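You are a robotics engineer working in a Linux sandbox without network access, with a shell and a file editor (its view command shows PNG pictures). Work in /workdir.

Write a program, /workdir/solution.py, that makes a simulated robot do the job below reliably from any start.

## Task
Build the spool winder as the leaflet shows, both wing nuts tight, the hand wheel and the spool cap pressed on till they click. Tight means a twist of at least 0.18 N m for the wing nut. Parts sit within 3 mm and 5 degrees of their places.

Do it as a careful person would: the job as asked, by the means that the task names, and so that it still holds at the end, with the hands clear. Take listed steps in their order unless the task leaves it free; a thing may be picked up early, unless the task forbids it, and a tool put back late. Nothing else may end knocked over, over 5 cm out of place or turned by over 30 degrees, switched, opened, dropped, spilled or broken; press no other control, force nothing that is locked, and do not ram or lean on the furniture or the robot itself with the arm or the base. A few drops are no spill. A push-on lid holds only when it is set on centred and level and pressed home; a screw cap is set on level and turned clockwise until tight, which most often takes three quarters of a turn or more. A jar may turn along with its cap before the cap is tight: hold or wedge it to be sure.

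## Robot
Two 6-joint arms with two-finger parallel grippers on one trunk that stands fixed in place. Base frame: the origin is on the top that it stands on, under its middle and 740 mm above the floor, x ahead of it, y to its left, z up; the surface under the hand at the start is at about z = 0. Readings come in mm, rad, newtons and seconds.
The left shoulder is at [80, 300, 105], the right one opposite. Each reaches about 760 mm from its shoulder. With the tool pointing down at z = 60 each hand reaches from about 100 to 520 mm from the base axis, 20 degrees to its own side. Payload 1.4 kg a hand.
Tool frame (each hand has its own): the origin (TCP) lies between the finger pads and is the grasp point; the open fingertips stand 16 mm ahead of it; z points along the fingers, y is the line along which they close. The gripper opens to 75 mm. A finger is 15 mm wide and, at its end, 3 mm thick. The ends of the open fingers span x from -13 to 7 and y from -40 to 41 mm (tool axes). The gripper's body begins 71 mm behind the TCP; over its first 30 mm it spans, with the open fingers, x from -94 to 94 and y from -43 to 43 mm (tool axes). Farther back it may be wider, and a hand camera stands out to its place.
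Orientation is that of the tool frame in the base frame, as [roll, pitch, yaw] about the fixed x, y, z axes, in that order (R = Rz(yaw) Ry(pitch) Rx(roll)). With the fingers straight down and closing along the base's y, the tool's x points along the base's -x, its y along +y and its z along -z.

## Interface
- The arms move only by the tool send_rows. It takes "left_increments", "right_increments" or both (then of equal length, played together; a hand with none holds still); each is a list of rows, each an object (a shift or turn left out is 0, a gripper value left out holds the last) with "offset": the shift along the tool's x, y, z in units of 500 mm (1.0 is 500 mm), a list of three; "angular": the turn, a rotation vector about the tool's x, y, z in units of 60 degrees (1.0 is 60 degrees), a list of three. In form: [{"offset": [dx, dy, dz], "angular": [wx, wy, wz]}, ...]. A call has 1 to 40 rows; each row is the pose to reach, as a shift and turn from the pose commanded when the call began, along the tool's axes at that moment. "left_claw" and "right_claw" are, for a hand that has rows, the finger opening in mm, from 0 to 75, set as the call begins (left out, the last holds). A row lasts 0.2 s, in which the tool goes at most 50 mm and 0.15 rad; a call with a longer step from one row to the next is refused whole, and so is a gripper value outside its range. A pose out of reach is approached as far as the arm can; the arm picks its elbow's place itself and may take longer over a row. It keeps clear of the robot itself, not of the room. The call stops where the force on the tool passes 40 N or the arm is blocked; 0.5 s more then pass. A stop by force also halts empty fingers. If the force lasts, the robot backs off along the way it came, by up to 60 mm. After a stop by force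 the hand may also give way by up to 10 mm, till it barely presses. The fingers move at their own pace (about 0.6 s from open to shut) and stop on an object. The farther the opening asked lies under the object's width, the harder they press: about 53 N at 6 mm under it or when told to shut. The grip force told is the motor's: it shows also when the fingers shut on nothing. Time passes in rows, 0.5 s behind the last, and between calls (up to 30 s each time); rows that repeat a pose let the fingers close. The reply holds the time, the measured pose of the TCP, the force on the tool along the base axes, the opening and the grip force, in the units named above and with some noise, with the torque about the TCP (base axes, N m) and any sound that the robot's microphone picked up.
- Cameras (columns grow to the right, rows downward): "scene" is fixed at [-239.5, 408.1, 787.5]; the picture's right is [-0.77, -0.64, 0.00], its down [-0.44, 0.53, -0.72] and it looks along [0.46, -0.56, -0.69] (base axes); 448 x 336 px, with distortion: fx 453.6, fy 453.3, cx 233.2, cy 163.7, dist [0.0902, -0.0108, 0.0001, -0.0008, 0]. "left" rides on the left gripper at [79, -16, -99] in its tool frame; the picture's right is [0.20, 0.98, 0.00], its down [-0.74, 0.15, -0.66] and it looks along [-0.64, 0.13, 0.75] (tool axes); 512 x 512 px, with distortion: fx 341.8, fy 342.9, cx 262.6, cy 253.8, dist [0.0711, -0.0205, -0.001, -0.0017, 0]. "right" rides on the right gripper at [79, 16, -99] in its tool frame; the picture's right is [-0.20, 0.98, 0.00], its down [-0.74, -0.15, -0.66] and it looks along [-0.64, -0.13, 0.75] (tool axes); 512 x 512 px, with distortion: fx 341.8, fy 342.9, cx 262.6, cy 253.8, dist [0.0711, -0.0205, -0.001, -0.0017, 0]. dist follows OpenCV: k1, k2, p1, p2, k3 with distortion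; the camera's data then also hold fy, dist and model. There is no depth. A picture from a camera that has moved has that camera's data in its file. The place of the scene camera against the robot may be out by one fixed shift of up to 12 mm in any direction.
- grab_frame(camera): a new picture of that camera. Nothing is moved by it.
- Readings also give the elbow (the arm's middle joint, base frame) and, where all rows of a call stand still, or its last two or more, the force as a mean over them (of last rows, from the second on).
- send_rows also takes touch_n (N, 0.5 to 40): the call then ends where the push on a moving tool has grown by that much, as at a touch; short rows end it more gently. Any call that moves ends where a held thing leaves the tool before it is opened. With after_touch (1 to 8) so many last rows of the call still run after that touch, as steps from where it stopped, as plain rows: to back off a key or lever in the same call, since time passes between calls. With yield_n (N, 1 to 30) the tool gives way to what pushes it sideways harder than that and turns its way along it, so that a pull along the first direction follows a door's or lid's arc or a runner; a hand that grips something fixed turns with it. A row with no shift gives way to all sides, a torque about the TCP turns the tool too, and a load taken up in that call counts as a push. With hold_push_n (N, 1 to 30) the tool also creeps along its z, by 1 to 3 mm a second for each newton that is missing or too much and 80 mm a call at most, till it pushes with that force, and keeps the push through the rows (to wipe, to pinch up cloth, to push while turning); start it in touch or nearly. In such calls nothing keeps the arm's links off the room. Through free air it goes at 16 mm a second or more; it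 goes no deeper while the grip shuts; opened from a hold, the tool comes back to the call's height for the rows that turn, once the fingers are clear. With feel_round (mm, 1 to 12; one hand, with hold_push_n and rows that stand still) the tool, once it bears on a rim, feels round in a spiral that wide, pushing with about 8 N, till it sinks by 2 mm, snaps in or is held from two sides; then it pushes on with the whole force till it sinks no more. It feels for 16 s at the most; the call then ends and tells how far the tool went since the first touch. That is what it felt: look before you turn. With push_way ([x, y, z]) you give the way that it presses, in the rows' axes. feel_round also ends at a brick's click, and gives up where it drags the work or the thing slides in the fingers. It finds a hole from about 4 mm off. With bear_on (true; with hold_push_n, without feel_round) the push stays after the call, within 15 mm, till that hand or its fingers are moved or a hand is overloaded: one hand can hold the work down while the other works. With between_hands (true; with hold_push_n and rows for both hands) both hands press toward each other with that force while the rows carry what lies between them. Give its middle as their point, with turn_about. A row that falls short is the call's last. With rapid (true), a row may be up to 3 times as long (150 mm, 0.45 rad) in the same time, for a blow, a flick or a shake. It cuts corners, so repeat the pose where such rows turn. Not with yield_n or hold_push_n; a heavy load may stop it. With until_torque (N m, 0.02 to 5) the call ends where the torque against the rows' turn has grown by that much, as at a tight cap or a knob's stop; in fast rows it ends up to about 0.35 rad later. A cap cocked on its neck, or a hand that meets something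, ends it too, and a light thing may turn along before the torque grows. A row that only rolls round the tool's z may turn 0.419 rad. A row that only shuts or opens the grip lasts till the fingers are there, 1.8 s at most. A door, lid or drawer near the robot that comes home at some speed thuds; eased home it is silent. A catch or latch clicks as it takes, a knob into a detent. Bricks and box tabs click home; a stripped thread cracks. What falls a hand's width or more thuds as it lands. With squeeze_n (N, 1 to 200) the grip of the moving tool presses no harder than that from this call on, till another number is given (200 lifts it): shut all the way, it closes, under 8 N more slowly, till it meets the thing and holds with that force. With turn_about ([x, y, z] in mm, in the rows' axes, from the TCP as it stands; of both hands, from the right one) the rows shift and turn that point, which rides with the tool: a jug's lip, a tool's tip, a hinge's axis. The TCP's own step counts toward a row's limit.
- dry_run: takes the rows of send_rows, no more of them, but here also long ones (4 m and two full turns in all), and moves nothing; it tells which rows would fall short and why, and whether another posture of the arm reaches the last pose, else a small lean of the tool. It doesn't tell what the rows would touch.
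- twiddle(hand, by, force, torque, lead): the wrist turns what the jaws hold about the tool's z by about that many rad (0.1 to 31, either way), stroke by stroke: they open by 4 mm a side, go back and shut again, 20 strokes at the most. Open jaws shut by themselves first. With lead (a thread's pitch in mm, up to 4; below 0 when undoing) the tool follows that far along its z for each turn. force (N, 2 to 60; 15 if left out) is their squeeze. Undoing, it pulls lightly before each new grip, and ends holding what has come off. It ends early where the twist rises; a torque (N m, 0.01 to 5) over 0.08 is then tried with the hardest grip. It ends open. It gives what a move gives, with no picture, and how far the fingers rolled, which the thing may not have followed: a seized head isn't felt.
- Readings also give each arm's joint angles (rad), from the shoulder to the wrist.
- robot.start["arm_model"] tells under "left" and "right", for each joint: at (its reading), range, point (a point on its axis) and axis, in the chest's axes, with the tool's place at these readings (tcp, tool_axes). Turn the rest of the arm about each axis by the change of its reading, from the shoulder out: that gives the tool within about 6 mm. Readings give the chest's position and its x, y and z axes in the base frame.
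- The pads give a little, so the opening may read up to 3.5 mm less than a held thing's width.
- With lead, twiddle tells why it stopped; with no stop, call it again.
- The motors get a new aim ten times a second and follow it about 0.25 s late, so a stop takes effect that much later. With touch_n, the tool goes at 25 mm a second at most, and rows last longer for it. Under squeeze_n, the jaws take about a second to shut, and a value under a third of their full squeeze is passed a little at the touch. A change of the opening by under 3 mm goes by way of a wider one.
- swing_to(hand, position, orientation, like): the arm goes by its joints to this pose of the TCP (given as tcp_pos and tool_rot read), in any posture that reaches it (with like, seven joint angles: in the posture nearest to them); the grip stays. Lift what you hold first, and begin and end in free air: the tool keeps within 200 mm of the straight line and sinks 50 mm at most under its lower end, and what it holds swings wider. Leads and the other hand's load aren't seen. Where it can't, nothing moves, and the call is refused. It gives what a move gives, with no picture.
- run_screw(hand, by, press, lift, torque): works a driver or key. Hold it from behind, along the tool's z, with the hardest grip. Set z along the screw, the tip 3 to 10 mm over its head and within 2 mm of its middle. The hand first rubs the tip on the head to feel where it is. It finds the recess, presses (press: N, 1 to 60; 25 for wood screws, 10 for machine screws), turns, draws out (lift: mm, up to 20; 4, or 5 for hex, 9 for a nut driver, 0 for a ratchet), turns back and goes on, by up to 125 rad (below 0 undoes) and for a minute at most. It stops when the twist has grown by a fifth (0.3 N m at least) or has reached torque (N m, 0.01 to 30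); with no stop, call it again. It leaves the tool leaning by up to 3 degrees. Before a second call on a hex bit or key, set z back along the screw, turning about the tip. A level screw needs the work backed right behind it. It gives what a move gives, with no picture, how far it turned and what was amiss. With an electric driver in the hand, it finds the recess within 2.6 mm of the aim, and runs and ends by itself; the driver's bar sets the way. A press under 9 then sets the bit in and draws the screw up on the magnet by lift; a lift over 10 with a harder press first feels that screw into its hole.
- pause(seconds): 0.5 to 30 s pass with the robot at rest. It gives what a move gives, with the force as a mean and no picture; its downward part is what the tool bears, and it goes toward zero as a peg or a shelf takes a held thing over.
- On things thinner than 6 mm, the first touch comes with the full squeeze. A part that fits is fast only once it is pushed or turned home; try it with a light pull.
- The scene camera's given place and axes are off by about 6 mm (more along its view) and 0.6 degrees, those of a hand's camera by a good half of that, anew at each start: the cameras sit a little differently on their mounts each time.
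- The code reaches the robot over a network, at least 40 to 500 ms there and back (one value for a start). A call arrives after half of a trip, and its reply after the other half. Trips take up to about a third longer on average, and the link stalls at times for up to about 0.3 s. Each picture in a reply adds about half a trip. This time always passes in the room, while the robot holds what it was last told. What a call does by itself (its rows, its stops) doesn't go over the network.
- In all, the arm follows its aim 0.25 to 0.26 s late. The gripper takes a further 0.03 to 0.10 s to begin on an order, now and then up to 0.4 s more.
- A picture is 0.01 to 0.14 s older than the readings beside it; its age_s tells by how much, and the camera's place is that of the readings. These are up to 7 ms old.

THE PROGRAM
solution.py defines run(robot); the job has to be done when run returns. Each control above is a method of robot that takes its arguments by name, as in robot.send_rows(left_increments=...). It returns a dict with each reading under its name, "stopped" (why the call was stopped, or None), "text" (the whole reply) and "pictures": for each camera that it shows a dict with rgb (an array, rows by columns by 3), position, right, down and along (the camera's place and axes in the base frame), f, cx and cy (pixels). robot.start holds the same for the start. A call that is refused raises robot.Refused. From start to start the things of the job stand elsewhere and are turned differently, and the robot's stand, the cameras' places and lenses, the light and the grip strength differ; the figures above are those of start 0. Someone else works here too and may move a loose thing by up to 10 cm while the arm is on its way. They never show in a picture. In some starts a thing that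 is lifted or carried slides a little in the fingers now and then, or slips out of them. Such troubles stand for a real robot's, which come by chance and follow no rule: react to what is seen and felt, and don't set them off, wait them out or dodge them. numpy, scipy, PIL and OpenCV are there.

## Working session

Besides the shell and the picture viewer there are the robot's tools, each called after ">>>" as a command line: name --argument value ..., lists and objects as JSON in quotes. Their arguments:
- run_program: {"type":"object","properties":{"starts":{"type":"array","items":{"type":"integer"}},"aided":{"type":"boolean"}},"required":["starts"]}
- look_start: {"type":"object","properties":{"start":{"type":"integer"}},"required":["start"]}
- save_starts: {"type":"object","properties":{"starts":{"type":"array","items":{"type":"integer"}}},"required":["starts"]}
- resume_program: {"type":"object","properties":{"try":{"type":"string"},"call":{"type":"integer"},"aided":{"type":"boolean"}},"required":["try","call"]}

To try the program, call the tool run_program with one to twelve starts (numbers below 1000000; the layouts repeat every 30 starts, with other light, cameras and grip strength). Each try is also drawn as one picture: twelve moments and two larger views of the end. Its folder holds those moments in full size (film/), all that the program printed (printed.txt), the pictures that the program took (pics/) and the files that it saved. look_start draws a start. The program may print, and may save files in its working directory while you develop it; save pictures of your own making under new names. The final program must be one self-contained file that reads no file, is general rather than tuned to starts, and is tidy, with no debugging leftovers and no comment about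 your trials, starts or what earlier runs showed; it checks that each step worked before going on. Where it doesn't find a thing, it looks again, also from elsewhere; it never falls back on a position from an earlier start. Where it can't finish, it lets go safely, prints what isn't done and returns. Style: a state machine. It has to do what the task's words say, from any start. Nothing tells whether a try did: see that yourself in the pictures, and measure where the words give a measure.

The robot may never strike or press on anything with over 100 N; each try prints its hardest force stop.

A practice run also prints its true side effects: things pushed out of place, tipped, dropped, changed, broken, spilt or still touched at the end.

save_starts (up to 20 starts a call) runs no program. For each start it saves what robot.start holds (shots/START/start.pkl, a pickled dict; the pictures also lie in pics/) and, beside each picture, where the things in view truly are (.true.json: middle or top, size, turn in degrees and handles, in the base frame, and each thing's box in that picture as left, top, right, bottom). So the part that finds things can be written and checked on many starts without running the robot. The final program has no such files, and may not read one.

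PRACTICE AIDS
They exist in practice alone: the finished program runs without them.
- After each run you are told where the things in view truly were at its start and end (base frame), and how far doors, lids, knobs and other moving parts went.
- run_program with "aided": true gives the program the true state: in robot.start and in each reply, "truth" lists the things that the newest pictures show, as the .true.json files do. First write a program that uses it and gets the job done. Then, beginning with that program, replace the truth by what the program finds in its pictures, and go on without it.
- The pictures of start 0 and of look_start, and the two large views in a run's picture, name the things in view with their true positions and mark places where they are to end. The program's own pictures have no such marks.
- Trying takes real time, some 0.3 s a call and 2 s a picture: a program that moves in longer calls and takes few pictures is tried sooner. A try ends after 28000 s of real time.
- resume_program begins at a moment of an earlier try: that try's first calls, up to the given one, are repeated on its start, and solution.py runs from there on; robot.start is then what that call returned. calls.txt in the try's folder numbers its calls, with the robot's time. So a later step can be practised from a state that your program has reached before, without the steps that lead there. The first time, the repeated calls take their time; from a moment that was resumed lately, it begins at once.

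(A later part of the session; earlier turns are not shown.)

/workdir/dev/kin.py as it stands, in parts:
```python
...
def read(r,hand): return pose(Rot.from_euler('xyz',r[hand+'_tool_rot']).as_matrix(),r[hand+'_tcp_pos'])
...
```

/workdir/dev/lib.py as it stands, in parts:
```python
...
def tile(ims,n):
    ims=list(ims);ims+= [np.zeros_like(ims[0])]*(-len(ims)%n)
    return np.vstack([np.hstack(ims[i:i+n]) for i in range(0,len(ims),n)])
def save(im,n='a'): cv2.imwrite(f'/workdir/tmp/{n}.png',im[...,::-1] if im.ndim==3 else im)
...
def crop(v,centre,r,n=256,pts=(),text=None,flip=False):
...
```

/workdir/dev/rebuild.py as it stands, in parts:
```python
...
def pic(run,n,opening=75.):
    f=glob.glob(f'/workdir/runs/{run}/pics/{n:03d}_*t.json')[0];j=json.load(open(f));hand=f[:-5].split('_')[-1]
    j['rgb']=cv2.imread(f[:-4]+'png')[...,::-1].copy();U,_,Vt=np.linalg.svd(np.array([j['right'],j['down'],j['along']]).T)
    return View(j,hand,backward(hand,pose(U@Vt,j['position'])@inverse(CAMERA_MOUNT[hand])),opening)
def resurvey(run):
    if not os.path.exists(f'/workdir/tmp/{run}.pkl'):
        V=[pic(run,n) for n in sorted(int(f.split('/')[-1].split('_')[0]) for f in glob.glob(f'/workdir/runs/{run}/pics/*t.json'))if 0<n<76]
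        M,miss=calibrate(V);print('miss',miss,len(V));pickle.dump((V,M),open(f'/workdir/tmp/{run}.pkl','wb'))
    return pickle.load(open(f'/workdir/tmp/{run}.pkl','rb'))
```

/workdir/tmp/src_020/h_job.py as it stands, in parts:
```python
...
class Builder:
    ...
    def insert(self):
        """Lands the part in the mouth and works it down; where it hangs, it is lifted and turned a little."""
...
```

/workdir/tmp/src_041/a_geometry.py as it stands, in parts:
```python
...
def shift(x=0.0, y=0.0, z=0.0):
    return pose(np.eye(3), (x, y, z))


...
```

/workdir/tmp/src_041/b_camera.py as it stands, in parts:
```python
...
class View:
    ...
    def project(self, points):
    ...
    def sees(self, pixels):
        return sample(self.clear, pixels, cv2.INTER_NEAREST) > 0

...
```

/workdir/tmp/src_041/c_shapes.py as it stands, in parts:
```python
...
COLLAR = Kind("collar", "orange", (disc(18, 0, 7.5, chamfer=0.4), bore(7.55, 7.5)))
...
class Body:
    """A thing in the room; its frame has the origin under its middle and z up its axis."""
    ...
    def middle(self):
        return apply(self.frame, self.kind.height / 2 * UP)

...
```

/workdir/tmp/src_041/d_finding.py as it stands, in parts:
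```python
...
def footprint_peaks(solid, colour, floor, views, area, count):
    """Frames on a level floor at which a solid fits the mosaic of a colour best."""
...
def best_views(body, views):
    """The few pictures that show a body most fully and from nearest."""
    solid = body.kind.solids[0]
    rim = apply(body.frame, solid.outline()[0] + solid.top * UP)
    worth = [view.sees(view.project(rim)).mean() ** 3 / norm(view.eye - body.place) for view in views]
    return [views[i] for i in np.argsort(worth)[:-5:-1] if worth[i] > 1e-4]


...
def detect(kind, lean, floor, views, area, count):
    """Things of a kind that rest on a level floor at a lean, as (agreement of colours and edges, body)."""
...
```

```bash
cd /workdir; cat src/d_finding.py; cat dev/rebuild.py dev/picl.py dev/pv.py
```

```text
# ---------------------------------------------------------------- finding things

CELL = 2.5
BENCH_AREA = np.array([(-60.0, -780.0), (700.0, 520.0)])
# Direction of each paint in log-colour space, its width, and the strength from which it counts.
PAINTS = {"red": (6, 17, 0.36), "orange": (39, 15, 0.34), "yellow": (78, 16, 0.37),
          "green": (140, 30, 0.22), "blue": (-125, 25, 0.27), "purple": (-60, 20, 0.2)}
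# Brightness at which a pixel begins to count as each grey, and at which it counts in full.
GREYS = {"white": (0.35, 0.55), "dark": (0.8, 0.55), "steel": (0.12, 0.25)}
FILLED = 0.68           # least shade of a hole with an axle in it


@lru_cache(maxsize=40)
def smoothed(view):
    return cv2.GaussianBlur(view.rgb, (0, 0), 1.0)


def tints(view, pixels):
    """Balanced colours at pixel places; channels that are burnt out are made up to between white and wood."""
    raw = sample(smoothed(view), pixels)
    rgb = raw * view.gain
    for channel, ratio in ((1, 1.12), (0, 1.06)):
        rgb[..., channel] = np.maximum(rgb[..., channel], (raw[..., channel] > 250) * ratio * rgb[..., channel + 1])
    return rgb


def likeness(colour, rgb):
    """How much balanced colours are of the named colour, from 0 to 1."""
    red, green, blue = np.moveaxis(np.log(rgb + 0.02), -1, 0)
    warmth, cast, light = red - blue, 2 * green - red - blue, rgb[..., 1]
    if colour in PAINTS:
        hue, width, strength = PAINTS[colour]
        off_hue = np.abs(wrap(np.arctan2(green - blue, red - green) / DEG - hue, 360))
        return ramp(off_hue, width + 5, width - 3) * ramp(np.hypot(green - blue, red - green) - strength, -0.06, 0.06)
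    if colour == "bench":
        return ramp(warmth, 0.13, 0.19) * ramp(warmth, 0.62, 0.52) * ramp(np.abs(cast - 0.08), 0.2, 0.14)
    plain = ramp(np.abs(cast), 0.22, 0.14)
    if colour == "slate":
        return plain * ramp(warmth, 0.0, -0.06) * ramp(warmth, -0.42, -0.32) * ramp(light, 0.9, 0.8)
    return plain * ramp(warmth, 0.21, 0.13) * ramp(warmth, -0.16, -0.08) * ramp(light, *GREYS[colour])


def ground_grid(area):
    return np.stack(np.meshgrid(*(np.arange(low, high, CELL) for low, high in area.T), 0.0, indexing="ij"), -1)[:, :, 0]


def mosaic(views, colour, level, area):
    """Evidence, from -1 to 1, for a colour on a level plane; 0 where nothing was seen."""
    grid = ground_grid(area).astype(np.float32) + np.float32(level * UP)
    evidence, total = np.zeros((2,) + grid.shape[:2])
    for view in views:
        low, high = ((view.eye[:2] + 250 * view.camera[:2, 2] + [[-330], [330]] - area[0]) / CELL).clip(0).astype(int)
        window = slice(low[0], high[0]), slice(low[1], high[1])
        if grid[window].size:
            pixels = view.project(grid[window])
            seen = view.sees(pixels)
            weight = ((view.eye[2] - level) / norm(grid[window][seen] - view.eye)) ** 4
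            if len(weight):
                evidence[window][seen] += weight * (2 * likeness(colour, tints(view, pixels[seen])) - 1)
                total[window][seen] += weight
    return evidence / (total + 0.005)


def footprint_peaks(solid, colour, floor, views, area, count):
    """Frames on a level floor at which a solid fits the mosaic of a colour best."""
    plate = solid.half_x > 50
    evidence = mosaic(views, colour, floor + (solid.top if plate else 0.3 * solid.bottom + 0.7 * solid.top), area)
    half = CELL * np.ceil((np.hypot(solid.half_x, solid.half_y) + 10) / CELL)
    patch = ground_grid(np.array([(-half, -half), (half + 1, half + 1)]))
    best, best_yaw = np.full(evidence.shape, -np.inf), np.zeros(evidence.shape)
    for yaw in np.arange(0, 180, 3 if plate else 15 if solid.half_x != solid.half_y else 180) * DEG:
        gap = solid.outside(patch @ rz(yaw))
        inside, ring = gap < 0, (gap > 2) & (gap < 10)
        score = cv2.filter2D(np.float32(evidence), -1, np.float32(inside / inside.sum() - ring / ring.sum()),
                             borderType=cv2.BORDER_CONSTANT)
        best_yaw[score > best] = yaw
        best = np.maximum(best, score)
    grid, frames = ground_grid(area) + floor * UP, []
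    while len(frames) < count and best.max() > 0.3:
        peak = np.unravel_index(best.argmax(), best.shape)
        frames.append(pose(rz(best_yaw[peak]), grid[peak]))
        best[norm(grid - grid[peak]) < solid.half_x + 10] = 0
    return frames


def probes(body, eye):
    """Points near a body, grouped by what a ray from the eye through them should show."""
    across = np.linalg.svd((body.middle - eye)[None])[2][1:]
    size = 1.15 * np.hypot(body.kind.radius, body.kind.height / 2) + 4
    steps = np.linspace(-size, size, int(np.clip(1.3 * size, 30, 110)))
    points = body.middle + np.array(np.meshgrid(steps, steps)).reshape(2, -1).T @ across
    beyond = eye + 3 * (points - eye)
    near = body.hides(beyond, eye, 4.0)
    points, beyond = points[near], beyond[near]
    groups = {"around": ~body.hides(beyond, eye, 0.7), "bore": np.zeros(len(points), bool)}
    local, local_eye = apply(inverse(body.frame), points), apply(inverse(body.frame), eye)
    for solid in sorted(body.kind.solids, key=lambda s: (s.bore, s.top)):
        if solid.bore:
            mouth = local_eye + (solid.top - local_eye[2]) / (local[:, 2:] - local_eye[2]) * (local - local_eye)
            name, hit = "bore", solid.outside(mouth) < 0
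            hit[hit] = ~body.hides(apply(body.frame, mouth[hit]), eye, -0.3)
        else:
            alone = Body(replace(body.kind, solids=(solid,)), body.frame)
            name, hit = solid.colour or body.kind.colour, alone.hides(beyond, eye, -0.3)
        groups = {key: members & ~hit for key, members in groups.items()}
        groups[name] = groups.get(name, False) | hit
    return {name: points[members][::members.sum() // 200 + 1] for name, members in groups.items() if members.any()}


def resemblance(view, body, shifts):
    """For each shift of a body: how well the picture shows it there (up to 1), and how much of it is in view."""
    shown = {}
    for name, points in probes(body, view.eye).items():
        pixels = view.project(points + shifts[:, None])
        rgb, weight = tints(view, pixels), view.sees(pixels)
        if name in PAINTS:
            glare = sample(smoothed(view), pixels).max(-1) > 250
            weight = weight * np.maximum(likeness(name, rgb), 1 - 0.9 * glare)
        shown[name] = rgb, weight

    def mean(name, values, unseen=0.5):
        return ((values * shown[name][1]).sum(1) + unseen) / (shown[name][1].sum(1) + 1)

    colour = body.kind.colour
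    inside, around = shown[colour][0], shown["around"][0]
    score = mean(colour, likeness(colour, inside)) - mean("around", likeness(colour, around))
    grounds = ("slate", "white") if body.floor else ("bench",)
    score *= 0.6 + 0.4 * mean("around", np.max([likeness(ground, around) for ground in grounds], 0))
    if "red" in shown and colour != "red":
        score *= 0.4 + 0.6 * mean("red", likeness("red", shown["red"][0]))
    if "bore" in shown:
        darker = 1 - shown["bore"][0].max(-1) / mean(colour, inside.max(-1))[:, None]
        score *= 0.6 + 0.55 * mean("bore", ramp(darker, 0.0, 0.25))
    return score, shown[colour][1].mean(1)


def shifts_within(reach, step):
    steps = np.arange(-reach, reach + 0.01, step)
    return np.array(list(product(steps, steps, [0.0])))


def best_views(body, views):
    """The few pictures that show a body most fully and from nearest."""
    solid = body.kind.solids[0]
    rim = apply(body.frame, solid.outline()[0] + solid.top * UP)
    worth = [view.sees(view.project(rim)).mean() ** 3 / norm(view.eye - body.place) for view in views]
    return [views[i] for i in np.argsort(worth)[:-5:-1] if worth[i] > 1e-4]


def settle(body, views, span=2 * np.pi):
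    """The frame near a body's own that the colours in its pictures agree on most, and their agreement."""
    kind, views = body.kind, best_views(body, views)
    if kind.solids[0].half_x > kind.solids[0].half_y:
        rounds = [(np.add.outer(np.arange(0, kind.period, np.pi), (-DEG, 0, DEG)).ravel(), 4.5, 1.5, 3),
                  ((-0.4 * DEG, 0, 0.4 * DEG), 1, 1, 4)]
    elif body.lean % 180:
        rounds = [(np.arange(-span / 2, span / 2, 15 * DEG), 2 * round(3 + kind.height / 9), 2, 2),
                  (np.arange(-8, 9, 4) * DEG, 2, 1, 4)]
    elif kind in (NUT, WHEEL):
        rounds = [(np.arange(0, kind.period, 20 * DEG), 6, 2, 2), ((-7 * DEG, 0, 7 * DEG), 2, 1, 4)]
    else:
        rounds = [((0,), 2 * round(3 + kind.height / 9), 2, 2), ((0,), 2, 1, 4)]
    frame, best = body.frame, 0.0
    for turns, reach, step, used in rounds:
        shifts, start, best = shifts_within(reach, step), Body(kind, frame), 0.0
        for turn in turns:
            turned = start.turned(turn, start.middle)
            total, weights = np.zeros(len(shifts)), 0.02
            for view in views[:used]:
                score, in_view = resemblance(view, turned, shifts)
                weight = (in_view * 200 / norm(view.eye - turned.place)) ** 2
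                total, weights = total + weight * score, weights + weight
            if (total / weights).max() > best:
                best, frame = (total / weights).max(), shift(*shifts[(total / weights).argmax()]) @ turned.frame
        if best < 0.15:
            break
    return frame, best


def pinpoint(view, body, others):
    """The frame of a loose thing in a picture from close by, and how well it fits there."""
    turnable, starts = body.lean > 0 or body.kind.period > 2, [body]
    if turnable and not body.kind.deck:
        settled = Body(body.kind, settle(body, [view], 60 * DEG)[0])
        starts = [settled, Body(body.kind, shift(*body.middle - settled.middle) @ settled.frame)]
    propped = not body.lean and body.frame[2, 2] < 0.999
    spread = (3, 3, *np.multiply(propped, (0.5, 0.03, 0.03)), 0.05 * turnable)
    fits = [fit(view, start, spread, others, search=shifts_within(5 if turnable else 9, 0.5))
            for start in starts + [body] * (body.lean > 0)]
    if body.lean:
        # A highlight along a fallen part can pass for its edge, so its colours count too, where they are clear.
        along = np.outer(np.arange(-9, 9.1, 0.5), starts[0].frame[:3, 2] * (1, 1, 0))
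        fits.append(fit(view, starts[0], (0.1, 0.1, 0, 0, 0, 0.01), others, search=along))
        scores = [resemblance(view, Body(body.kind, frame), np.zeros((1, 3)))[0][0] for frame, _ in fits]
        weight = 0.45 * ramp(max(scores), 0.3, 0.7)
        fits = [(frame, share + weight * (score - share)) for (frame, share), score in zip(fits, scores)]
    return max(fits, key=lambda result: result[1])


def standing_axles(floor, views, area):
    """Like detect, for axles on end: their sides mirror the floor, so they are known by bright tops and by edges."""
    for peak in footprint_peaks(disc(4, AXLE.height, AXLE.height), "white", floor, views, area, 24):
        axle = Body(AXLE, peak)
        fits = [fit(view, axle, (3, 3, 0, 0, 0, 0), search=shifts_within(3, 0.5)) for view in best_views(axle, views)]
        if len(fits) > 1:
            places, share = np.array([frame[:3, 3] for frame, _ in fits]), np.mean([share for _, share in fits])
            axle.frame = shift(*np.median(places, 0))
            yield share - 0.05 * np.median(norm(places - axle.place)) + 0.03 * len(fits) - 0.38, axle


def detect(kind, lean, floor, views, area, count):
    """Things of a kind that rest on a level floor at a lean, as (agreement of colours and edges, body)."""
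    footprint, rest = kind.solids[0], lying(kind, lean)
    if kind is AXLE and not lean:
        yield from standing_axles(floor, views, area)
    if 0 < lean <= 100:
        footprint = Solid(kind.height / 2, FALLS[kind].width / 2, 2, 0, 1.5 * rest[2, 3])
    for peak in footprint_peaks(footprint, kind.colour, floor, views, area, count):
        frame, score = settle(Body(kind, peak @ rest), views)
        if score > 0.22:
            body = Body(kind, frame)
            share = np.mean([fit(view, body, (3, 3, 0, 0, 0, 0.05), search=shifts_within(2, 0.5))[1]
                             for view in best_views(body, views)] or 0)
            yield score * ramp(share, -0.2, 0.85), body


def take_stock(views, wanted, known, likely, floors=((0.0, BENCH_AREA),), leans=(0,)):
    """Bodies for a list of kinds, as far as the pictures show them; `likely` adds to the score of a place."""
    hits = [(score + likely(body), body) for kind, lean, (floor, area) in product(dict.fromkeys(wanted), leans, floors)
            for score, body in detect(kind, lean, floor, views, area, 48 if kind in (NUT, PILLAR, AXLE) else 12)]
    bodies = []
    for score, body in sorted(hits, key=lambda hit: -hit[0]):
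        missing = wanted.count(body.kind) > sum(other.kind is body.kind for other in bodies)
        room = min(other.distance(body.core).min() for other in [*known, *bodies])
        trace('      hit', body.kind.name, body.lean, body.middle, round(score, 2), round(room)) if len(wanted) == 1 and score > 0.3 else 0  # DEV
        if missing and score > 0.3 and room > min(8, 1.4 * body.kind.radius - 4.2):
            bodies.append(body)
            body.score = score  # DEV
        elif room > min(8, 1.4 * body.kind.radius - 4.2):  # DEV
            for b in bodies: b.rival = max(getattr(b, 'rival', 0), score * (b.kind is body.kind))  # DEV
    return bodies


def close_to(middle):
    return lambda body: -0.25 * ramp(norm(body.middle - middle), 400, 800)


def area_round(body, margin):
    return np.clip(body.place[:2] + np.array([[-1], [1]]) * (body.kind.radius + margin), *BENCH_AREA)


def square_turn(view, top):
    """The turn, about a frame at its middle, of the plain top face of the crank's square end."""
    shifts, grid, light = shifts_within(2, 0.25), shifts_within(5.8, 0.4), view.light()
    inside = np.abs(grid).max(1) < 4.3
    face = np.median(sample(light, view.project(apply(top, shifts))), 0)
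    alike = np.exp(-(norm(np.log((light + 0.01) / (face + 0.01))) / 0.3) ** 2)

    def match(turn):
        seen = sample(alike, view.project(apply(top, grid @ rz(turn).T + shifts[:, None])))
        return (seen[:, inside].mean(1) - seen[:, ~inside].mean(1)).max()

    return max(np.arange(0, 90, 1.5) * DEG, key=match)


def best_lookouts(cameras, ground, count=4):
    """Indices of the few camera poses that between them show a patch of the bench best."""
    local = np.array([apply(inverse(camera), ground.reshape(-1, 3)) for camera in cameras])
    sight = local[..., :2] / np.maximum(local[..., 2:], 1)
    worth = (np.abs(sight + (0, 0.3)) < (0.65, 0.4)).all(2) / norm(local)
    chosen = []
    for _ in range(count):
        chosen.append(worth.sum(1).argmax())
        worth[:, worth[chosen[-1]] > 0] *= 0.3
        worth[chosen[-1]] = 0
    return sorted(set(chosen))


def shade(hole, views):
    """How light the hole for an axle at this frame is against its rim: about 0.3 if empty, 0.9 if filled."""
    rings = apply(hole, np.multiply.outer((0.6, 2), AXLE.solids[0].outline()[0]) + 10 * UP)
    lights = [sample(smoothed(view), view.project(rings))[..., 1] + 1.0
              for view in views if view.sees(view.project(rings)).all()]
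    return np.median([np.percentile(inside, 75) / np.percentile(rim, 10) for inside, rim in lights] or FILLED)


def axles_in(holder, views):
    """The axles of a full holder, whose one empty hole tells which way round it lies."""
    holder.frame = min((holder.frame, holder.frame @ pose(rz(np.pi))),
                       key=lambda frame: shade(frame @ shift(SPARE_HOLE_X, 0, 4), views))
    return [Body(AXLE, holder.frame @ shift(x, 0, 4)) for x in HOLDER_X]


def axles_left_in(holder, views):
    """The axles that pictures from above show in a holder."""
    for axle in (Body(AXLE, holder.frame @ shift(x, 0, 4)) for x in HOLDER_X):
        steep = [view for view in best_views(axle, views) if unit(view.eye - axle.place)[2] > 0.7]
        shares = [fit(view, axle, (1, 1, 0.3, 0.02, 0.02, 0), [holder], search=shifts_within(1, 0.5))[1]
                  for view in steep]
        if steep and shade(axle.frame, steep) + np.mean(shares) > FILLED + 0.47:
            yield axle

import sys;sys.path.insert(0,'/workdir/dev')
from lib import *
import json
def pic(run,n,opening=75.):
    f=glob.glob(f'/workdir/runs/{run}/pics/{n:03d}_*t.json')[0];j=json.load(open(f));hand=f[:-5].split('_')[-1]
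    j['rgb']=cv2.imread(f[:-4]+'png')[...,::-1].copy();U,_,Vt=np.linalg.svd(np.array([j['right'],j['down'],j['along']]).T)
    return View(j,hand,backward(hand,pose(U@Vt,j['position'])@inverse(CAMERA_MOUNT[hand])),opening)
def resurvey(run):
    if not os.path.exists(f'/workdir/tmp/{run}.pkl'):
        V=[pic(run,n) for n in sorted(int(f.split('/')[-1].split('_')[0]) for f in glob.glob(f'/workdir/runs/{run}/pics/*t.json'))if 0<n<76]
        M,miss=calibrate(V);print('miss',miss,len(V));pickle.dump((V,M),open(f'/workdir/tmp/{run}.pkl','wb'))
    return pickle.load(open(f'/workdir/tmp/{run}.pkl','rb'))
import sys,glob,json,numpy as np
d='runs/'+sys.argv[1];o=[]
for f in sorted(glob.glob(d+'/pics/*t.json'),key=lambda f:int(f.split('/')[-1].split('_')[0])):
    j=json.load(open(f));n,h=f.split('/')[-1][:-5].split('_');p=np.array(j['position'])+128*np.array(j['along'])
    if int(sys.argv[2])<=int(n)<=int(sys.argv[3]): o.append('%s%s(%d,%d,%d)'%(n,h[0],*p))
print(' '.join(o))
import sys,glob,cv2,numpy as np
ims=[];d='runs/'+sys.argv[1];r=int(sys.argv[2])
for n in sys.argv[3:]:
    f=glob.glob(f'{d}/pics/{int(n):03d}_*t.png')[0]
    im=cv2.resize(cv2.imread(f)[max(215-r,0):215+r,262-r:262+r][::-1,::-1],(300,300),interpolation=cv2.INTER_CUBIC);cv2.putText(im,n,(4,16),0,.55,(0,255,255),2);ims.append(im)
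ims+=[ims[0]*0]*(-len(ims)%5)
cv2.imwrite('tmp/a.png',np.vstack([np.hstack(ims[i:i+5]) for i in range(0,len(ims),5)]))
```

```bash
cd /workdir; cat dev/lib.py; cat src/h_job.py | sed -n 1,260p
```

```text
import os,glob,pickle,time,sys
os.environ.setdefault('OPENBLAS_NUM_THREADS','1')
for _f in sorted(glob.glob('/workdir/src/*.py')): exec(compile(open(_f).read(),_f,'exec'))
np.set_printoptions(precision=2,suppress=True,linewidth=190)
def pics(d): return [l for l in pickle.load(open(f'/workdir/runs/{d}/log.pkl','rb')) if l['kind']=='pic']
def toview(l): return View(l['pic'],l['hand'],read_joints(l['r'],l['hand']),l['r'][l['hand']+'_gripper_width'])
def tile(ims,n):
    ims=list(ims);ims+= [np.zeros_like(ims[0])]*(-len(ims)%n)
    return np.vstack([np.hstack(ims[i:i+n]) for i in range(0,len(ims),n)])
def save(im,n='a'): cv2.imwrite(f'/workdir/tmp/{n}.png',im[...,::-1] if im.ndim==3 else im)
def truth(L):
    th={}
    for l in L:
        for t in l.get('truth') or []: th[(t['name'],tuple(t.get('centre',t.get('top'))))]=t
    return list(th.values())
def crop(v,centre,r,n=256,pts=(),text=None,flip=False):
    c=v.project(np.array(centre,float)) if len(centre)==3 else np.array(centre,float);k=n/2/r
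    im=cv2.warpAffine(np.clip(v.colours()*230,0,255).astype('u1'),np.array([[1/k,0,c[0]-r],[0,1/k,c[1]-r]]),(n,n),flags=cv2.INTER_CUBIC|cv2.WARP_INVERSE_MAP)
    for P,col in zip(pts,[(0,255,0),(255,0,255),(0,255,255),(255,0,0)]):
        for u in (P-c+r)*k:
            if np.abs(u).max()<3000: cv2.circle(im,tuple(np.round(u*8).astype(int)),6,col,-1,cv2.LINE_AA,3)
    if flip: im=np.ascontiguousarray(im[::-1,::-1])
    if text: cv2.putText(im,text,(2,12),0,.42,(0,0,0),3,cv2.LINE_AA);cv2.putText(im,text,(2,12),0,.42,(255,255,255),1,cv2.LINE_AA)
    return im
def load(st): return pickle.load(open(f'/workdir/tmp/S{st}.pkl','rb'))
TN={'winder base':BASE,'axle holder':HOLDER,'steel axle':AXLE,'crank gear':CRANK,'small idler gear':SMALL_IDLER,'large idler gear':LARGE_IDLER,'spindle gear':SPINDLE,'winder pillar':PILLAR,'winder bridge':BRIDGE,'wing nut':NUT,'spool collar':COLLAR,'hand wheel':WHEEL,'empty sample spool':SPOOL,'spool cap':CAP,'guide post':POST,'guide roller':ROLLER}
def tbodies(T,A=np.eye(4)): return [Body(TN[t['name']],A@upright(*t['centre'][:2],t['foot_top_z'][0],t['yaw']*DEG)) for t in T if t['name'] in TN]
def overlay(v,b,n=256,others=(),text=None,r=None,more=()):
    pts=[]
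    for bb in (b,*more):
        P,_=bb.edges(v.eye);pts.append(v.project(P[visible(v,P,bb,[o for o in others if o is not bb])]))
    c=apply(b.frame,b.kind.height/2*UP)
    return crop(v,c,r or max(b.kind.radius,b.kind.height/2.4)*1.35*342/norm(v.eye-c),n,pts,text)
def kept(run):
    o=[]
    for f in sorted(glob.glob(f'/workdir/runs/{run}/k/*.pkl')):
        v,tag,step,B,n,*tr=pickle.load(open(f,'rb'));v.truth=tr[0] if tr else [];v.rgb=cv2.imdecode(v.rgb,-1);v.clear=cv2.imdecode(v.clear,-1)
        for b in B: b.kind=next((k for k in TN.values() if k.name==b.kind.name and k is not BASE),b.kind)
        o.append((v,tag,step,B,n))
    return o
def trace(*a): pass
def keep(*a): pass
def keep_survey(*a): pass
def surveyed(run):
    V,M=pickle.load(open(f'/workdir/runs/{run}/survey.pkl','rb'))
    for v in V: v.rgb=cv2.imdecode(v.rgb,-1);v.clear=cv2.imdecode(v.clear,-1)
    return V,M


# ---------------------------------------------------------------- the job

# Radius, bearing, height, tilt and yaw of the poses from which each arm looks over the bench.
SURVEY = [(390, -45, 175, 15, 0), (390, -15, 175, 15, 0), (390, 15, 175, 15, 0), (390, 45, 175, 15, 0),
          (230, 30, 240, 22, 0), (290, -60, 155, 0, 0), (290, -20, 155, 0, -10), (280, 0, 160, -12, -85),
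          (290, 20, 155, 0, 10), (280, 35, 160, -12, 85), (290, 60, 155, 0, 20), (165, 70, 155, 0, 0),
          (180, 35, 145, 0, -105), (165, 25, 155, 0, 0), (165, -25, 155, 0, 0), (180, -35, 145, 0, 105),
          (165, -70, 155, 0, 0), (190, -112, 155, 0, 0)]
PARKED = (200, -70, 150)
GAP = 4.0               # height over the mouth at which a part is lined up
SEATED = 1.3            # a part is felt to be home when it is less than this above its seat
SEEN_SEATED = 2.2       # the same for what a picture shows
PROUD = 12.0            # up to this height above its seat a part can be let go and taken anew
PITCH = 1.0
THREAD = 6.05           # how far a wing nut runs down its stud
SNUG, TIGHT = 0.12, 0.33    # N m beyond the twist of a nut that runs freely
NUT_LIFT = 1.5          # the fingers take a nut anew this much higher, so that they do not rub on the bridge
MISSES = 4              # tries at the seat after which a part is put down and taken anew
PATIENCE = 260          # effort allowed for one step: 1 for each state and 10 for each setback


class Builder:
    """The state machine. Each state is a method that returns the next one."""

    def __init__(self, robot):
        self.arms, self.troubles = [Arm(robot, hand) for hand in SIDE], (Setback, robot.Refused)
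        self.todo = list(LEAFLET)
        self.room = self.base = self.part = self.hold = self.grasp = None
        self.arm, self.holding = self.arms[-1], False
        self.origin = self.spot = None      # where the held part was taken, and where on the bench it is to go
        self.lost = None                    # a thing that has to be looked for
        self.pending = None                 # how to go on with a part that is to stay on its seat
        self.turn = self.level = self.stroke_end = self.stroke_length = 0.0
        self.unseen = 0                     # how often the part was sought on its seat since it was last held
        self.proof = np.inf                 # share of its edges that shows it on its seat without feeling for it
        self.handled = False
        self.effort = self.misses = 0
        self.failed, self.doubted, self.free_twists = [], [], []

    def advance(self, state):
        self.effort += 1
        if self.effort > PATIENCE:
            return self.give_up()
        try:
            return state()
        except self.troubles as trouble:
            print(f"{state.__name__}: {trouble}")
            trace('SETBACK', state.__name__, trouble); self.setbacks = getattr(self, 'setbacks', 0) + 1  # DEV
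            self.effort += 10
            return self.recover

    # ------------------------------------------------------------ helpers

    @property
    def step(self):
        return self.todo[0]

    def ways_to_seat(self):
        return [[self.base.frame @ frame for frame in self.step.way(turn)] for turn in self.step.turns]

    def over_seat(self, level, turn=None):
        """The tool pose that holds the part over its seat, with its underside at a level."""
        return self.base.frame @ self.step.frame(self.turn if turn is None else turn, level) @ self.grasp

    def on_base(self):
        """The frame of the held part on the base."""
        return inverse(self.base.frame) @ self.arm.tool @ inverse(self.grasp)

    def height(self):
        return self.on_base()[2, 3]

    def has_part(self):
        return -5.5 < self.arm.opening - self.hold.width < 2

    def take_hold(self):
        self.arm.set_fingers(0)
        if not self.has_part():
            self.proof = np.inf
            raise Setback(f"the fingers missed the {self.part.kind.name}")
        self.holding, self.unseen, self.proof = True, 0, 0 if self.pending else 0.55

    def check_grip(self):
        self.part.frame = self.arm.tool @ inverse(self.grasp)
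        if not self.has_part():
            raise Setback(f"the {self.part.kind.name} slipped out of the fingers")

    def let_go(self):
        arm = self.arm
        arm.set_fingers(max(self.hold.loose, arm.opening + 4))
        self.holding = False
        arm.lift(35, 8)

    def load(self):
        """Points of what the hand holds, in the tool frame."""
        return apply(inverse(self.grasp), self.part.kind.skin) if self.holding else np.zeros((0, 3))

    def rise(self):
        arm = self.arm
        for tool in islice(self.room.lofts(arm, arm.tool, arm.opening, self.load()), 0, None, 4):
            with suppress(NoWay):
                arm.play(arm.line(tool, 25))
                break
        if arm.adrift:
            arm.swing(arm.q)

    def travel(self, target, opening=None):
        """Goes up, across and down; a target that cannot be got to is noted for the planner."""
        arm = self.arm
        if opening or arm.adrift:
            self.rise()
        if opening:
            arm.set_fingers(opening)
        try:
            arm.play(self.room.route(arm, target, arm.opening, self.load()) + arm.shake(arm.joints(target), rows=5))
        except NoWay:
            self.failed.append(target)
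            raise

    def park(self):
        self.travel(around(self.arm.hand, *PARKED))

    def change_to(self, arm):
        if arm is not self.arm:
            self.park()
            self.arm = arm

    def mistrust(self, body):
        """Has a thing looked for anew; a place that keeps failing is left out of that search."""
        self.lost = body
        self.doubted.append(replace(body))

    def see_on_bench(self, view, body):
        """Notes where exactly a picture from close by shows a loose thing."""
        others = self.room.others(body)
        if any(body in self.room.carried_by(other) for other in others):
            frame, share = body.frame, float(shade(body.frame, [view]) >= FILLED)
        else:
            frame, share = max((pinpoint(view, stance, others) for stance in body.stances(others)),
                               key=lambda result: result[1])
        trace('seen', body.kind.name, frame[:3, 3] - body.place, 'turn %.1f' % (norm(rotvec(frame @ inverse(body.frame))) / DEG), round(share, 2)); keep(view, 'approach', Body(body.kind, frame))  # DEV
        if share < (0.42 if body.kind is NUT else 0.48):
            self.mistrust(body)
            raise Setback(f"the {body.kind.name} is not where it was")
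        self.room.put(body, frame)

    def see_base(self, view, *in_front):
        """Follows the base, which slides easily, in a picture taken over the seat."""
        seat = apply(self.base.frame, (self.step.x, self.step.y, 0))
        old = self.base.frame  # DEV
        frame, share = track(view, self.base, seat, [*in_front, *self.room.others(self.base)])
        trace('   base', apply(frame, (self.step.x, self.step.y, 0)) - seat, 'yaw %.2f' % (wrap(yaw_of(frame) - yaw_of(old)) / DEG), 'z %.2f' % frame[2, 3], round(share, 2))  # DEV
        if share < 0.45:
            keep(view, 'baselost', self.base)  # DEV
            self.lost = self.base
            raise Setback("the base is not where it was")
        self.base.frame = frame

    def see_on_seat(self, view, level, reach):
        """The level at which a picture shows the part on the axis of its seat, and the share of its edges."""
        part = Body(self.step.kind, self.base.frame @ self.step.frame(self.turn, level))
        frame, share = fit(view, part, (0.1, 0.1, 2, 0, 0, 0.05 * (part.kind.period > 0)), [self.base],
                           search=np.arange(-2, reach + 0.1, 0.25)[:, None] * UP)
        trace('   on seat', apply(inverse(self.base.frame @ self.step.frame(0)), frame[:3, 3]), round(share, 2)); keep(view, 'seat', Body(part.kind, frame), self.base)  # DEV
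        return (inverse(self.base.frame) @ frame)[2, 3], share

    def find_on_seat(self, level, reach):
        """The same for a part that has been let go, in a new picture."""
        view = self.arm.look()
        self.part.frame = self.base.frame @ self.step.frame(self.turn, level)
        self.see_base(view, self.part)
        level, share = self.see_on_seat(view, level, reach)
        self.unseen += 1
        if share < 0.33:
            raise Setback(f"the {self.part.kind.name} is not on its seat")
        return level, share

    def see_in_hand(self, view, level=None):
        """Measures the grasp anew; a part that rests on something is known to be at that level."""
        part, resting = self.part, level is not None
        part.frame = view.tool @ inverse(centred(self.grasp, inverse(self.grasp)[:3, 3]))
        old, axes = part.frame, rz(yaw_of(view.tool @ pose(rz(np.pi / 2))) - np.pi / 2)  # DEV
        if resting:
            part.frame = shift(z=level - (inverse(self.base.frame) @ part.frame)[2, 3]) @ part.frame
        frame, share = fit_held(view, part, resting, 0.3 - 0.08 * resting * min(self.misses, 3))
        trace('   in hand', (frame[:3, 3] - old[:3, 3]) @ axes, rotvec(frame @ inverse(old)) @ axes / DEG, round(share, 2)); keep(view, 'hand', Body(part.kind, frame))  # DEV
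        if share > 0.35:
            part.frame, self.grasp = frame, inverse(frame) @ view.tool

    def on_stud(self, level):
        """Whether the held nut, which rests at about this level, is seen to be centred on its stud."""
        view = self.arm.look()
        self.check_grip()
        self.see_base(view, self.part)
        self.see_in_hand(view, level)
        trace('thread', self.on_base()[:3, 3] - self.step.frame(0)[:3, 3])  # DEV
        return norm(self.on_base()[:2, 3] - (self.step.x, self.step.y)) < 1.3 + 0.1 * self.misses

    def landing(self):
        """By how much the part would miss the mouth if only the shoulder sank, the gap, and its rates by joint."""
        arm, step = self.arm, self.step
        bottom = (arm.tool @ inverse(self.grasp))[:3, 3]
        rates = jacobian(arm.hand, arm.q + arm.model.errors[:6])
        rates = rates[:3] + np.cross(rates[3:].T, bottom - arm.tool[:3, 3]).T
        miss = bottom - apply(self.base.frame, (step.x, step.y, step.mouth - 0.5))
        return miss - rates[:, 1] * miss[2] / rates[2, 1], miss[2] - 0.5, rates

    def sink(self):
        """Jiggles the part down, a few mm at a time, till it is home or stays put."""
        arm, before = self.arm, np.inf
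        while self.step.z + SEATED < self.height() < before - 1.5:
            before = self.height()
            path = arm.line(self.over_seat(max(before - 6, self.step.z - 3)), 2, lead=0.5)
            arm.play([q + 0.4 * SHAKE * (-1) ** i for i, q in enumerate(path)] + path[-1:])
            trace('   sunk', self.on_base()[:3, 3] - self.step.frame(0)[:3, 3], arm.reply[arm.hand + '_force'])  # DEV

    def stroke(self, start, end, lift=0.0):
        """Joint angles that take the hand round the stud."""
        turns = np.linspace(start, end, int(abs(end - start) / 0.125) + 2)
        return self.arm.follow([self.over_seat(self.level + lift, turn) for turn in turns])

    def screw_to(self, turn, force):
        """Turns the held nut while bearing down on it, and reckons how far down that takes it."""
        self.arm.play([self.arm.bearing_down(q, force) for q in self.stroke(self.turn, turn)])
        self.level, self.turn = max(self.level - PITCH * (self.turn - turn) / (2 * np.pi), self.step.z), turn

    def shift_grasp(self, strokes):
        """Moves the grasp back round the nut; after an odd quarter turn it is on the tips of the wings."""
        angle = strokes * self.stroke_length
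        self.grasp, self.stroke_end = pose(rz(angle)) @ self.grasp, self.stroke_end - angle
        self.hold = HOLDS[NUT] if abs(self.grasp[1, 1]) > 0.5 else WING_TIPS

    def ease_off(self, force):
        self.arm.play([self.arm.bearing_down(self.arm.q, share * force) for share in (0.7, 0.4, 0.15)]
                      + self.arm.shake(self.arm.q, 0.5, 3))

    # ------------------------------------------------------------ finding and choosing

    def survey(self):
        """Looks over the whole bench, calibrates the arms and takes stock."""
        views = []
        for arm in self.arms:
            for spot in SURVEY:
                arm.swing(backward(arm.hand, around(arm.hand, *spot)))
                views.append(arm.look())
            arm.swing(backward(arm.hand, around(arm.hand, *PARKED)))
        models, miss = calibrate(views)
        trace('calibrated', round(miss, 2)); keep_survey(views, models)  # DEV
        if miss > 1.0:
            raise Setback("the pictures of the bench do not agree")
        for arm in self.arms:
            arm.model = models[arm.hand]
        bodies = take_stock(views, [BASE, HOLDER], ROBOT_PARTS, close_to((300, -150, 0)))
        if len(bodies) < 2:
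            raise Setback("the base or the axles are not in sight")
        self.base, holder = sorted(bodies, key=lambda body: body.kind is HOLDER)
        bodies += take_stock(views, [step.kind for step in LEAFLET if step.kind is not AXLE],
                             ROBOT_PARTS + bodies, close_to(self.base.place))
        self.room = Room(views, bodies + axles_in(holder, views))
```

```bash
cd /workdir; python3 dev/picl.py 041_start23013 0 90; echo; python3 dev/picl.py 041_start30026 0 90; cat > tmp/r1.py <<'E'
import sys;sys.path.insert(0,'/workdir/dev')
from rebuild import *
run=sys.argv[1]
V,M=resurvey(run)
E
(python3 tmp/r1.py 041_start23013 & python3 tmp/r1.py 041_start30026; wait)
```

```text
000l(401,296,119) 000r(193,-630,118) 002l(336,580,169) 004l(439,400,175) 006l(438,197,176) 009l(337,20,177) 011l(260,184,247) 013l(206,554,159) 016l(334,402,157) 018l(341,307,160) 020l(334,200,159) 022l(289,134,161) 025l(207,49,158) 027l(120,142,160) 029l(209,201,149) 031l(210,232,157) 034l(212,374,157) 036l(211,403,149) 038l(117,458,156) 040l(-11,478,157) 044r(336,-579,178) 046r(439,-401,177) 048r(439,-198,177) 051r(337,-22,178) 053r(261,-185,244) 055r(206,-554,157) 058r(334,-403,155) 060r(342,-308,159) 062r(333,-201,156) 064r(290,-134,159) 067r(207,-50,157) 069r(120,-141,158) 071r(210,-201,147) 073r(211,-232,155) 076r(211,-373,155) 078r(211,-403,148) 080r(115,-458,154) 082r(-11,-479,155) 089r(251,-515,82)

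000l(402,296,123) 000r(401,-297,120) 002l(335,579,179) 004l(442,402,174) 006l(441,196,173) 009l(336,21,180) 011l(262,182,247) 013l(205,553,158) 016l(337,402,154) 018l(342,307,161) 020l(332,200,158) 022l(290,132,159) 025l(206,50,157) 027l(120,140,159) 029l(210,199,149) 032l(209,232,156) 034l(210,372,156) 037l(211,403,149) 039l(115,455,156) 041l(-11,477,158) 045r(337,-581,169) 047r(442,-402,170) 049r(440,-197,176) 052r(337,-21,177) 054r(262,-183,244) 056r(205,-556,156) 059r(335,-403,155) 061r(342,-308,158) 063r(334,-199,156) 066r(289,-132,157) 068r(207,-48,156) 070r(120,-142,156) 073r(209,-202,146) 075r(211,-232,154) 077r(213,-374,154) 080r(212,-402,146) 082r(115,-460,154) 084r(-12,-479,154)
miss 0.3214841169322596 32
miss 0.22005281350328976 32
```

```bash
cd /workdir; python3 - <<'E'
import re
s=open('dev/rebuild.py').read()
s=s.replace("if 0<n<76]","if 0<n][:36]").replace("V=[pic(run,n) for n in sorted(int(f.split('/')[-1].split('_')[0]) for f in glob.glob(f'/workdir/runs/{run}/pics/*t.json'))if 0<n][:36]","V=[pic(run,n) for n in [n for n in sorted(int(f.split('/')[-1].split('_')[0]) for f in glob.glob(f'/workdir/runs/{run}/pics/*t.json'))if 0<n][:36]]")
open('dev/rebuild.py','w').write(s)
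E
rm tmp/041_start23013.pkl tmp/041_start30026.pkl
cat > tmp/r1.py <<'E'
import sys;sys.path.insert(0,'/workdir/dev')
from rebuild import *
run=sys.argv[1];x,y=map(float,sys.argv[2:4])
V,M=resurvey(run)
b=Body(COLLAR,shift(x,y,0))
print(run,COLLAR.solids)
area=np.array([[x-60,y-60],[x+60,y+60]])
for p in footprint_peaks(COLLAR.solids[0],'orange',0,V,area,3): print('peak',p[:3,3])
print([(round(s,2),bb.place) for s,bb in detect(COLLAR,0,0,V,area,3)])
ims=[]
for v in V:
    if v.sees(v.project(b.middle[None])).any():
        print(v.eye,v.project(b.middle),v.gain)
        c=v.project(b.middle).astype(int)
        ims.append(cv2.resize(v.rgb,(384,384)));ims.append(crop(v,b.middle,30,384))
print(len(best_views(b,V)))
if ims: save(tile(ims,4),sys.argv[4])
E
(python3 tmp/r1.py 041_start23013 503 -520 a > tmp/o1 & python3 tmp/r1.py 041_start30026 530 -642 b >tmp/o2; wait); cat tmp/o1 tmp/o2
```

```text
miss 0.3207156285031722 36
041_start23013 (Solid(half_x=18, half_y=18, corner=18, bottom=0, top=7.5, x=0.0, y=0.0, chamfer=0.4, colour='', bore=False, crisp=True), Solid(half_x=7.55, half_y=7.55, corner=7.55, bottom=7.5, top=7.5, x=0.0, y=0.0, chamfer=0.0, colour='', bore=True, crisp=True))
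peak [ 495.5 -515.     0. ]
[(np.float64(0.27), array([ 501.5, -519. ,    0. ]))]
[ 278.34 -488.8   247.68] [482.34  91.34] [0. 0. 0.]
[ 344.81 -351.78  249.35] [166.71 169.29] [0. 0. 0.]
[ 275.24 -343.53  250.38] [286.67 302.33] [0. 0. 0.]
[ 147.44 -318.91  251.77] [308.33 363.46] [0. 0. 0.]
4
miss 0.22658411944602497 36
041_start30026 (Solid(half_x=18, half_y=18, corner=18, bottom=0, top=7.5, x=0.0, y=0.0, chamfer=0.4, colour='', bore=False, crisp=True), Solid(half_x=7.55, half_y=7.55, corner=7.55, bottom=7.5, top=7.5, x=0.0, y=0.0, chamfer=0.0, colour='', bore=True, crisp=True))
peak [ 525.  -634.5    0. ]
[(np.float64(0.28), array([ 530. , -639.5,    0. ]))]
[ 335.41 -355.39  248.89] [ 75.21 224.99] [0.   0.   0.01]
[ 172.57 -464.69  257.84] [501.75 307.89] [0.   0.   0.01]
[ 261.9  -342.76  257.76] [203.78 349.47] [0.   0.   0.01]
[ 137.42 -319.23  256.97] [223.23 394.95] [0.   0.   0.01]
3
```

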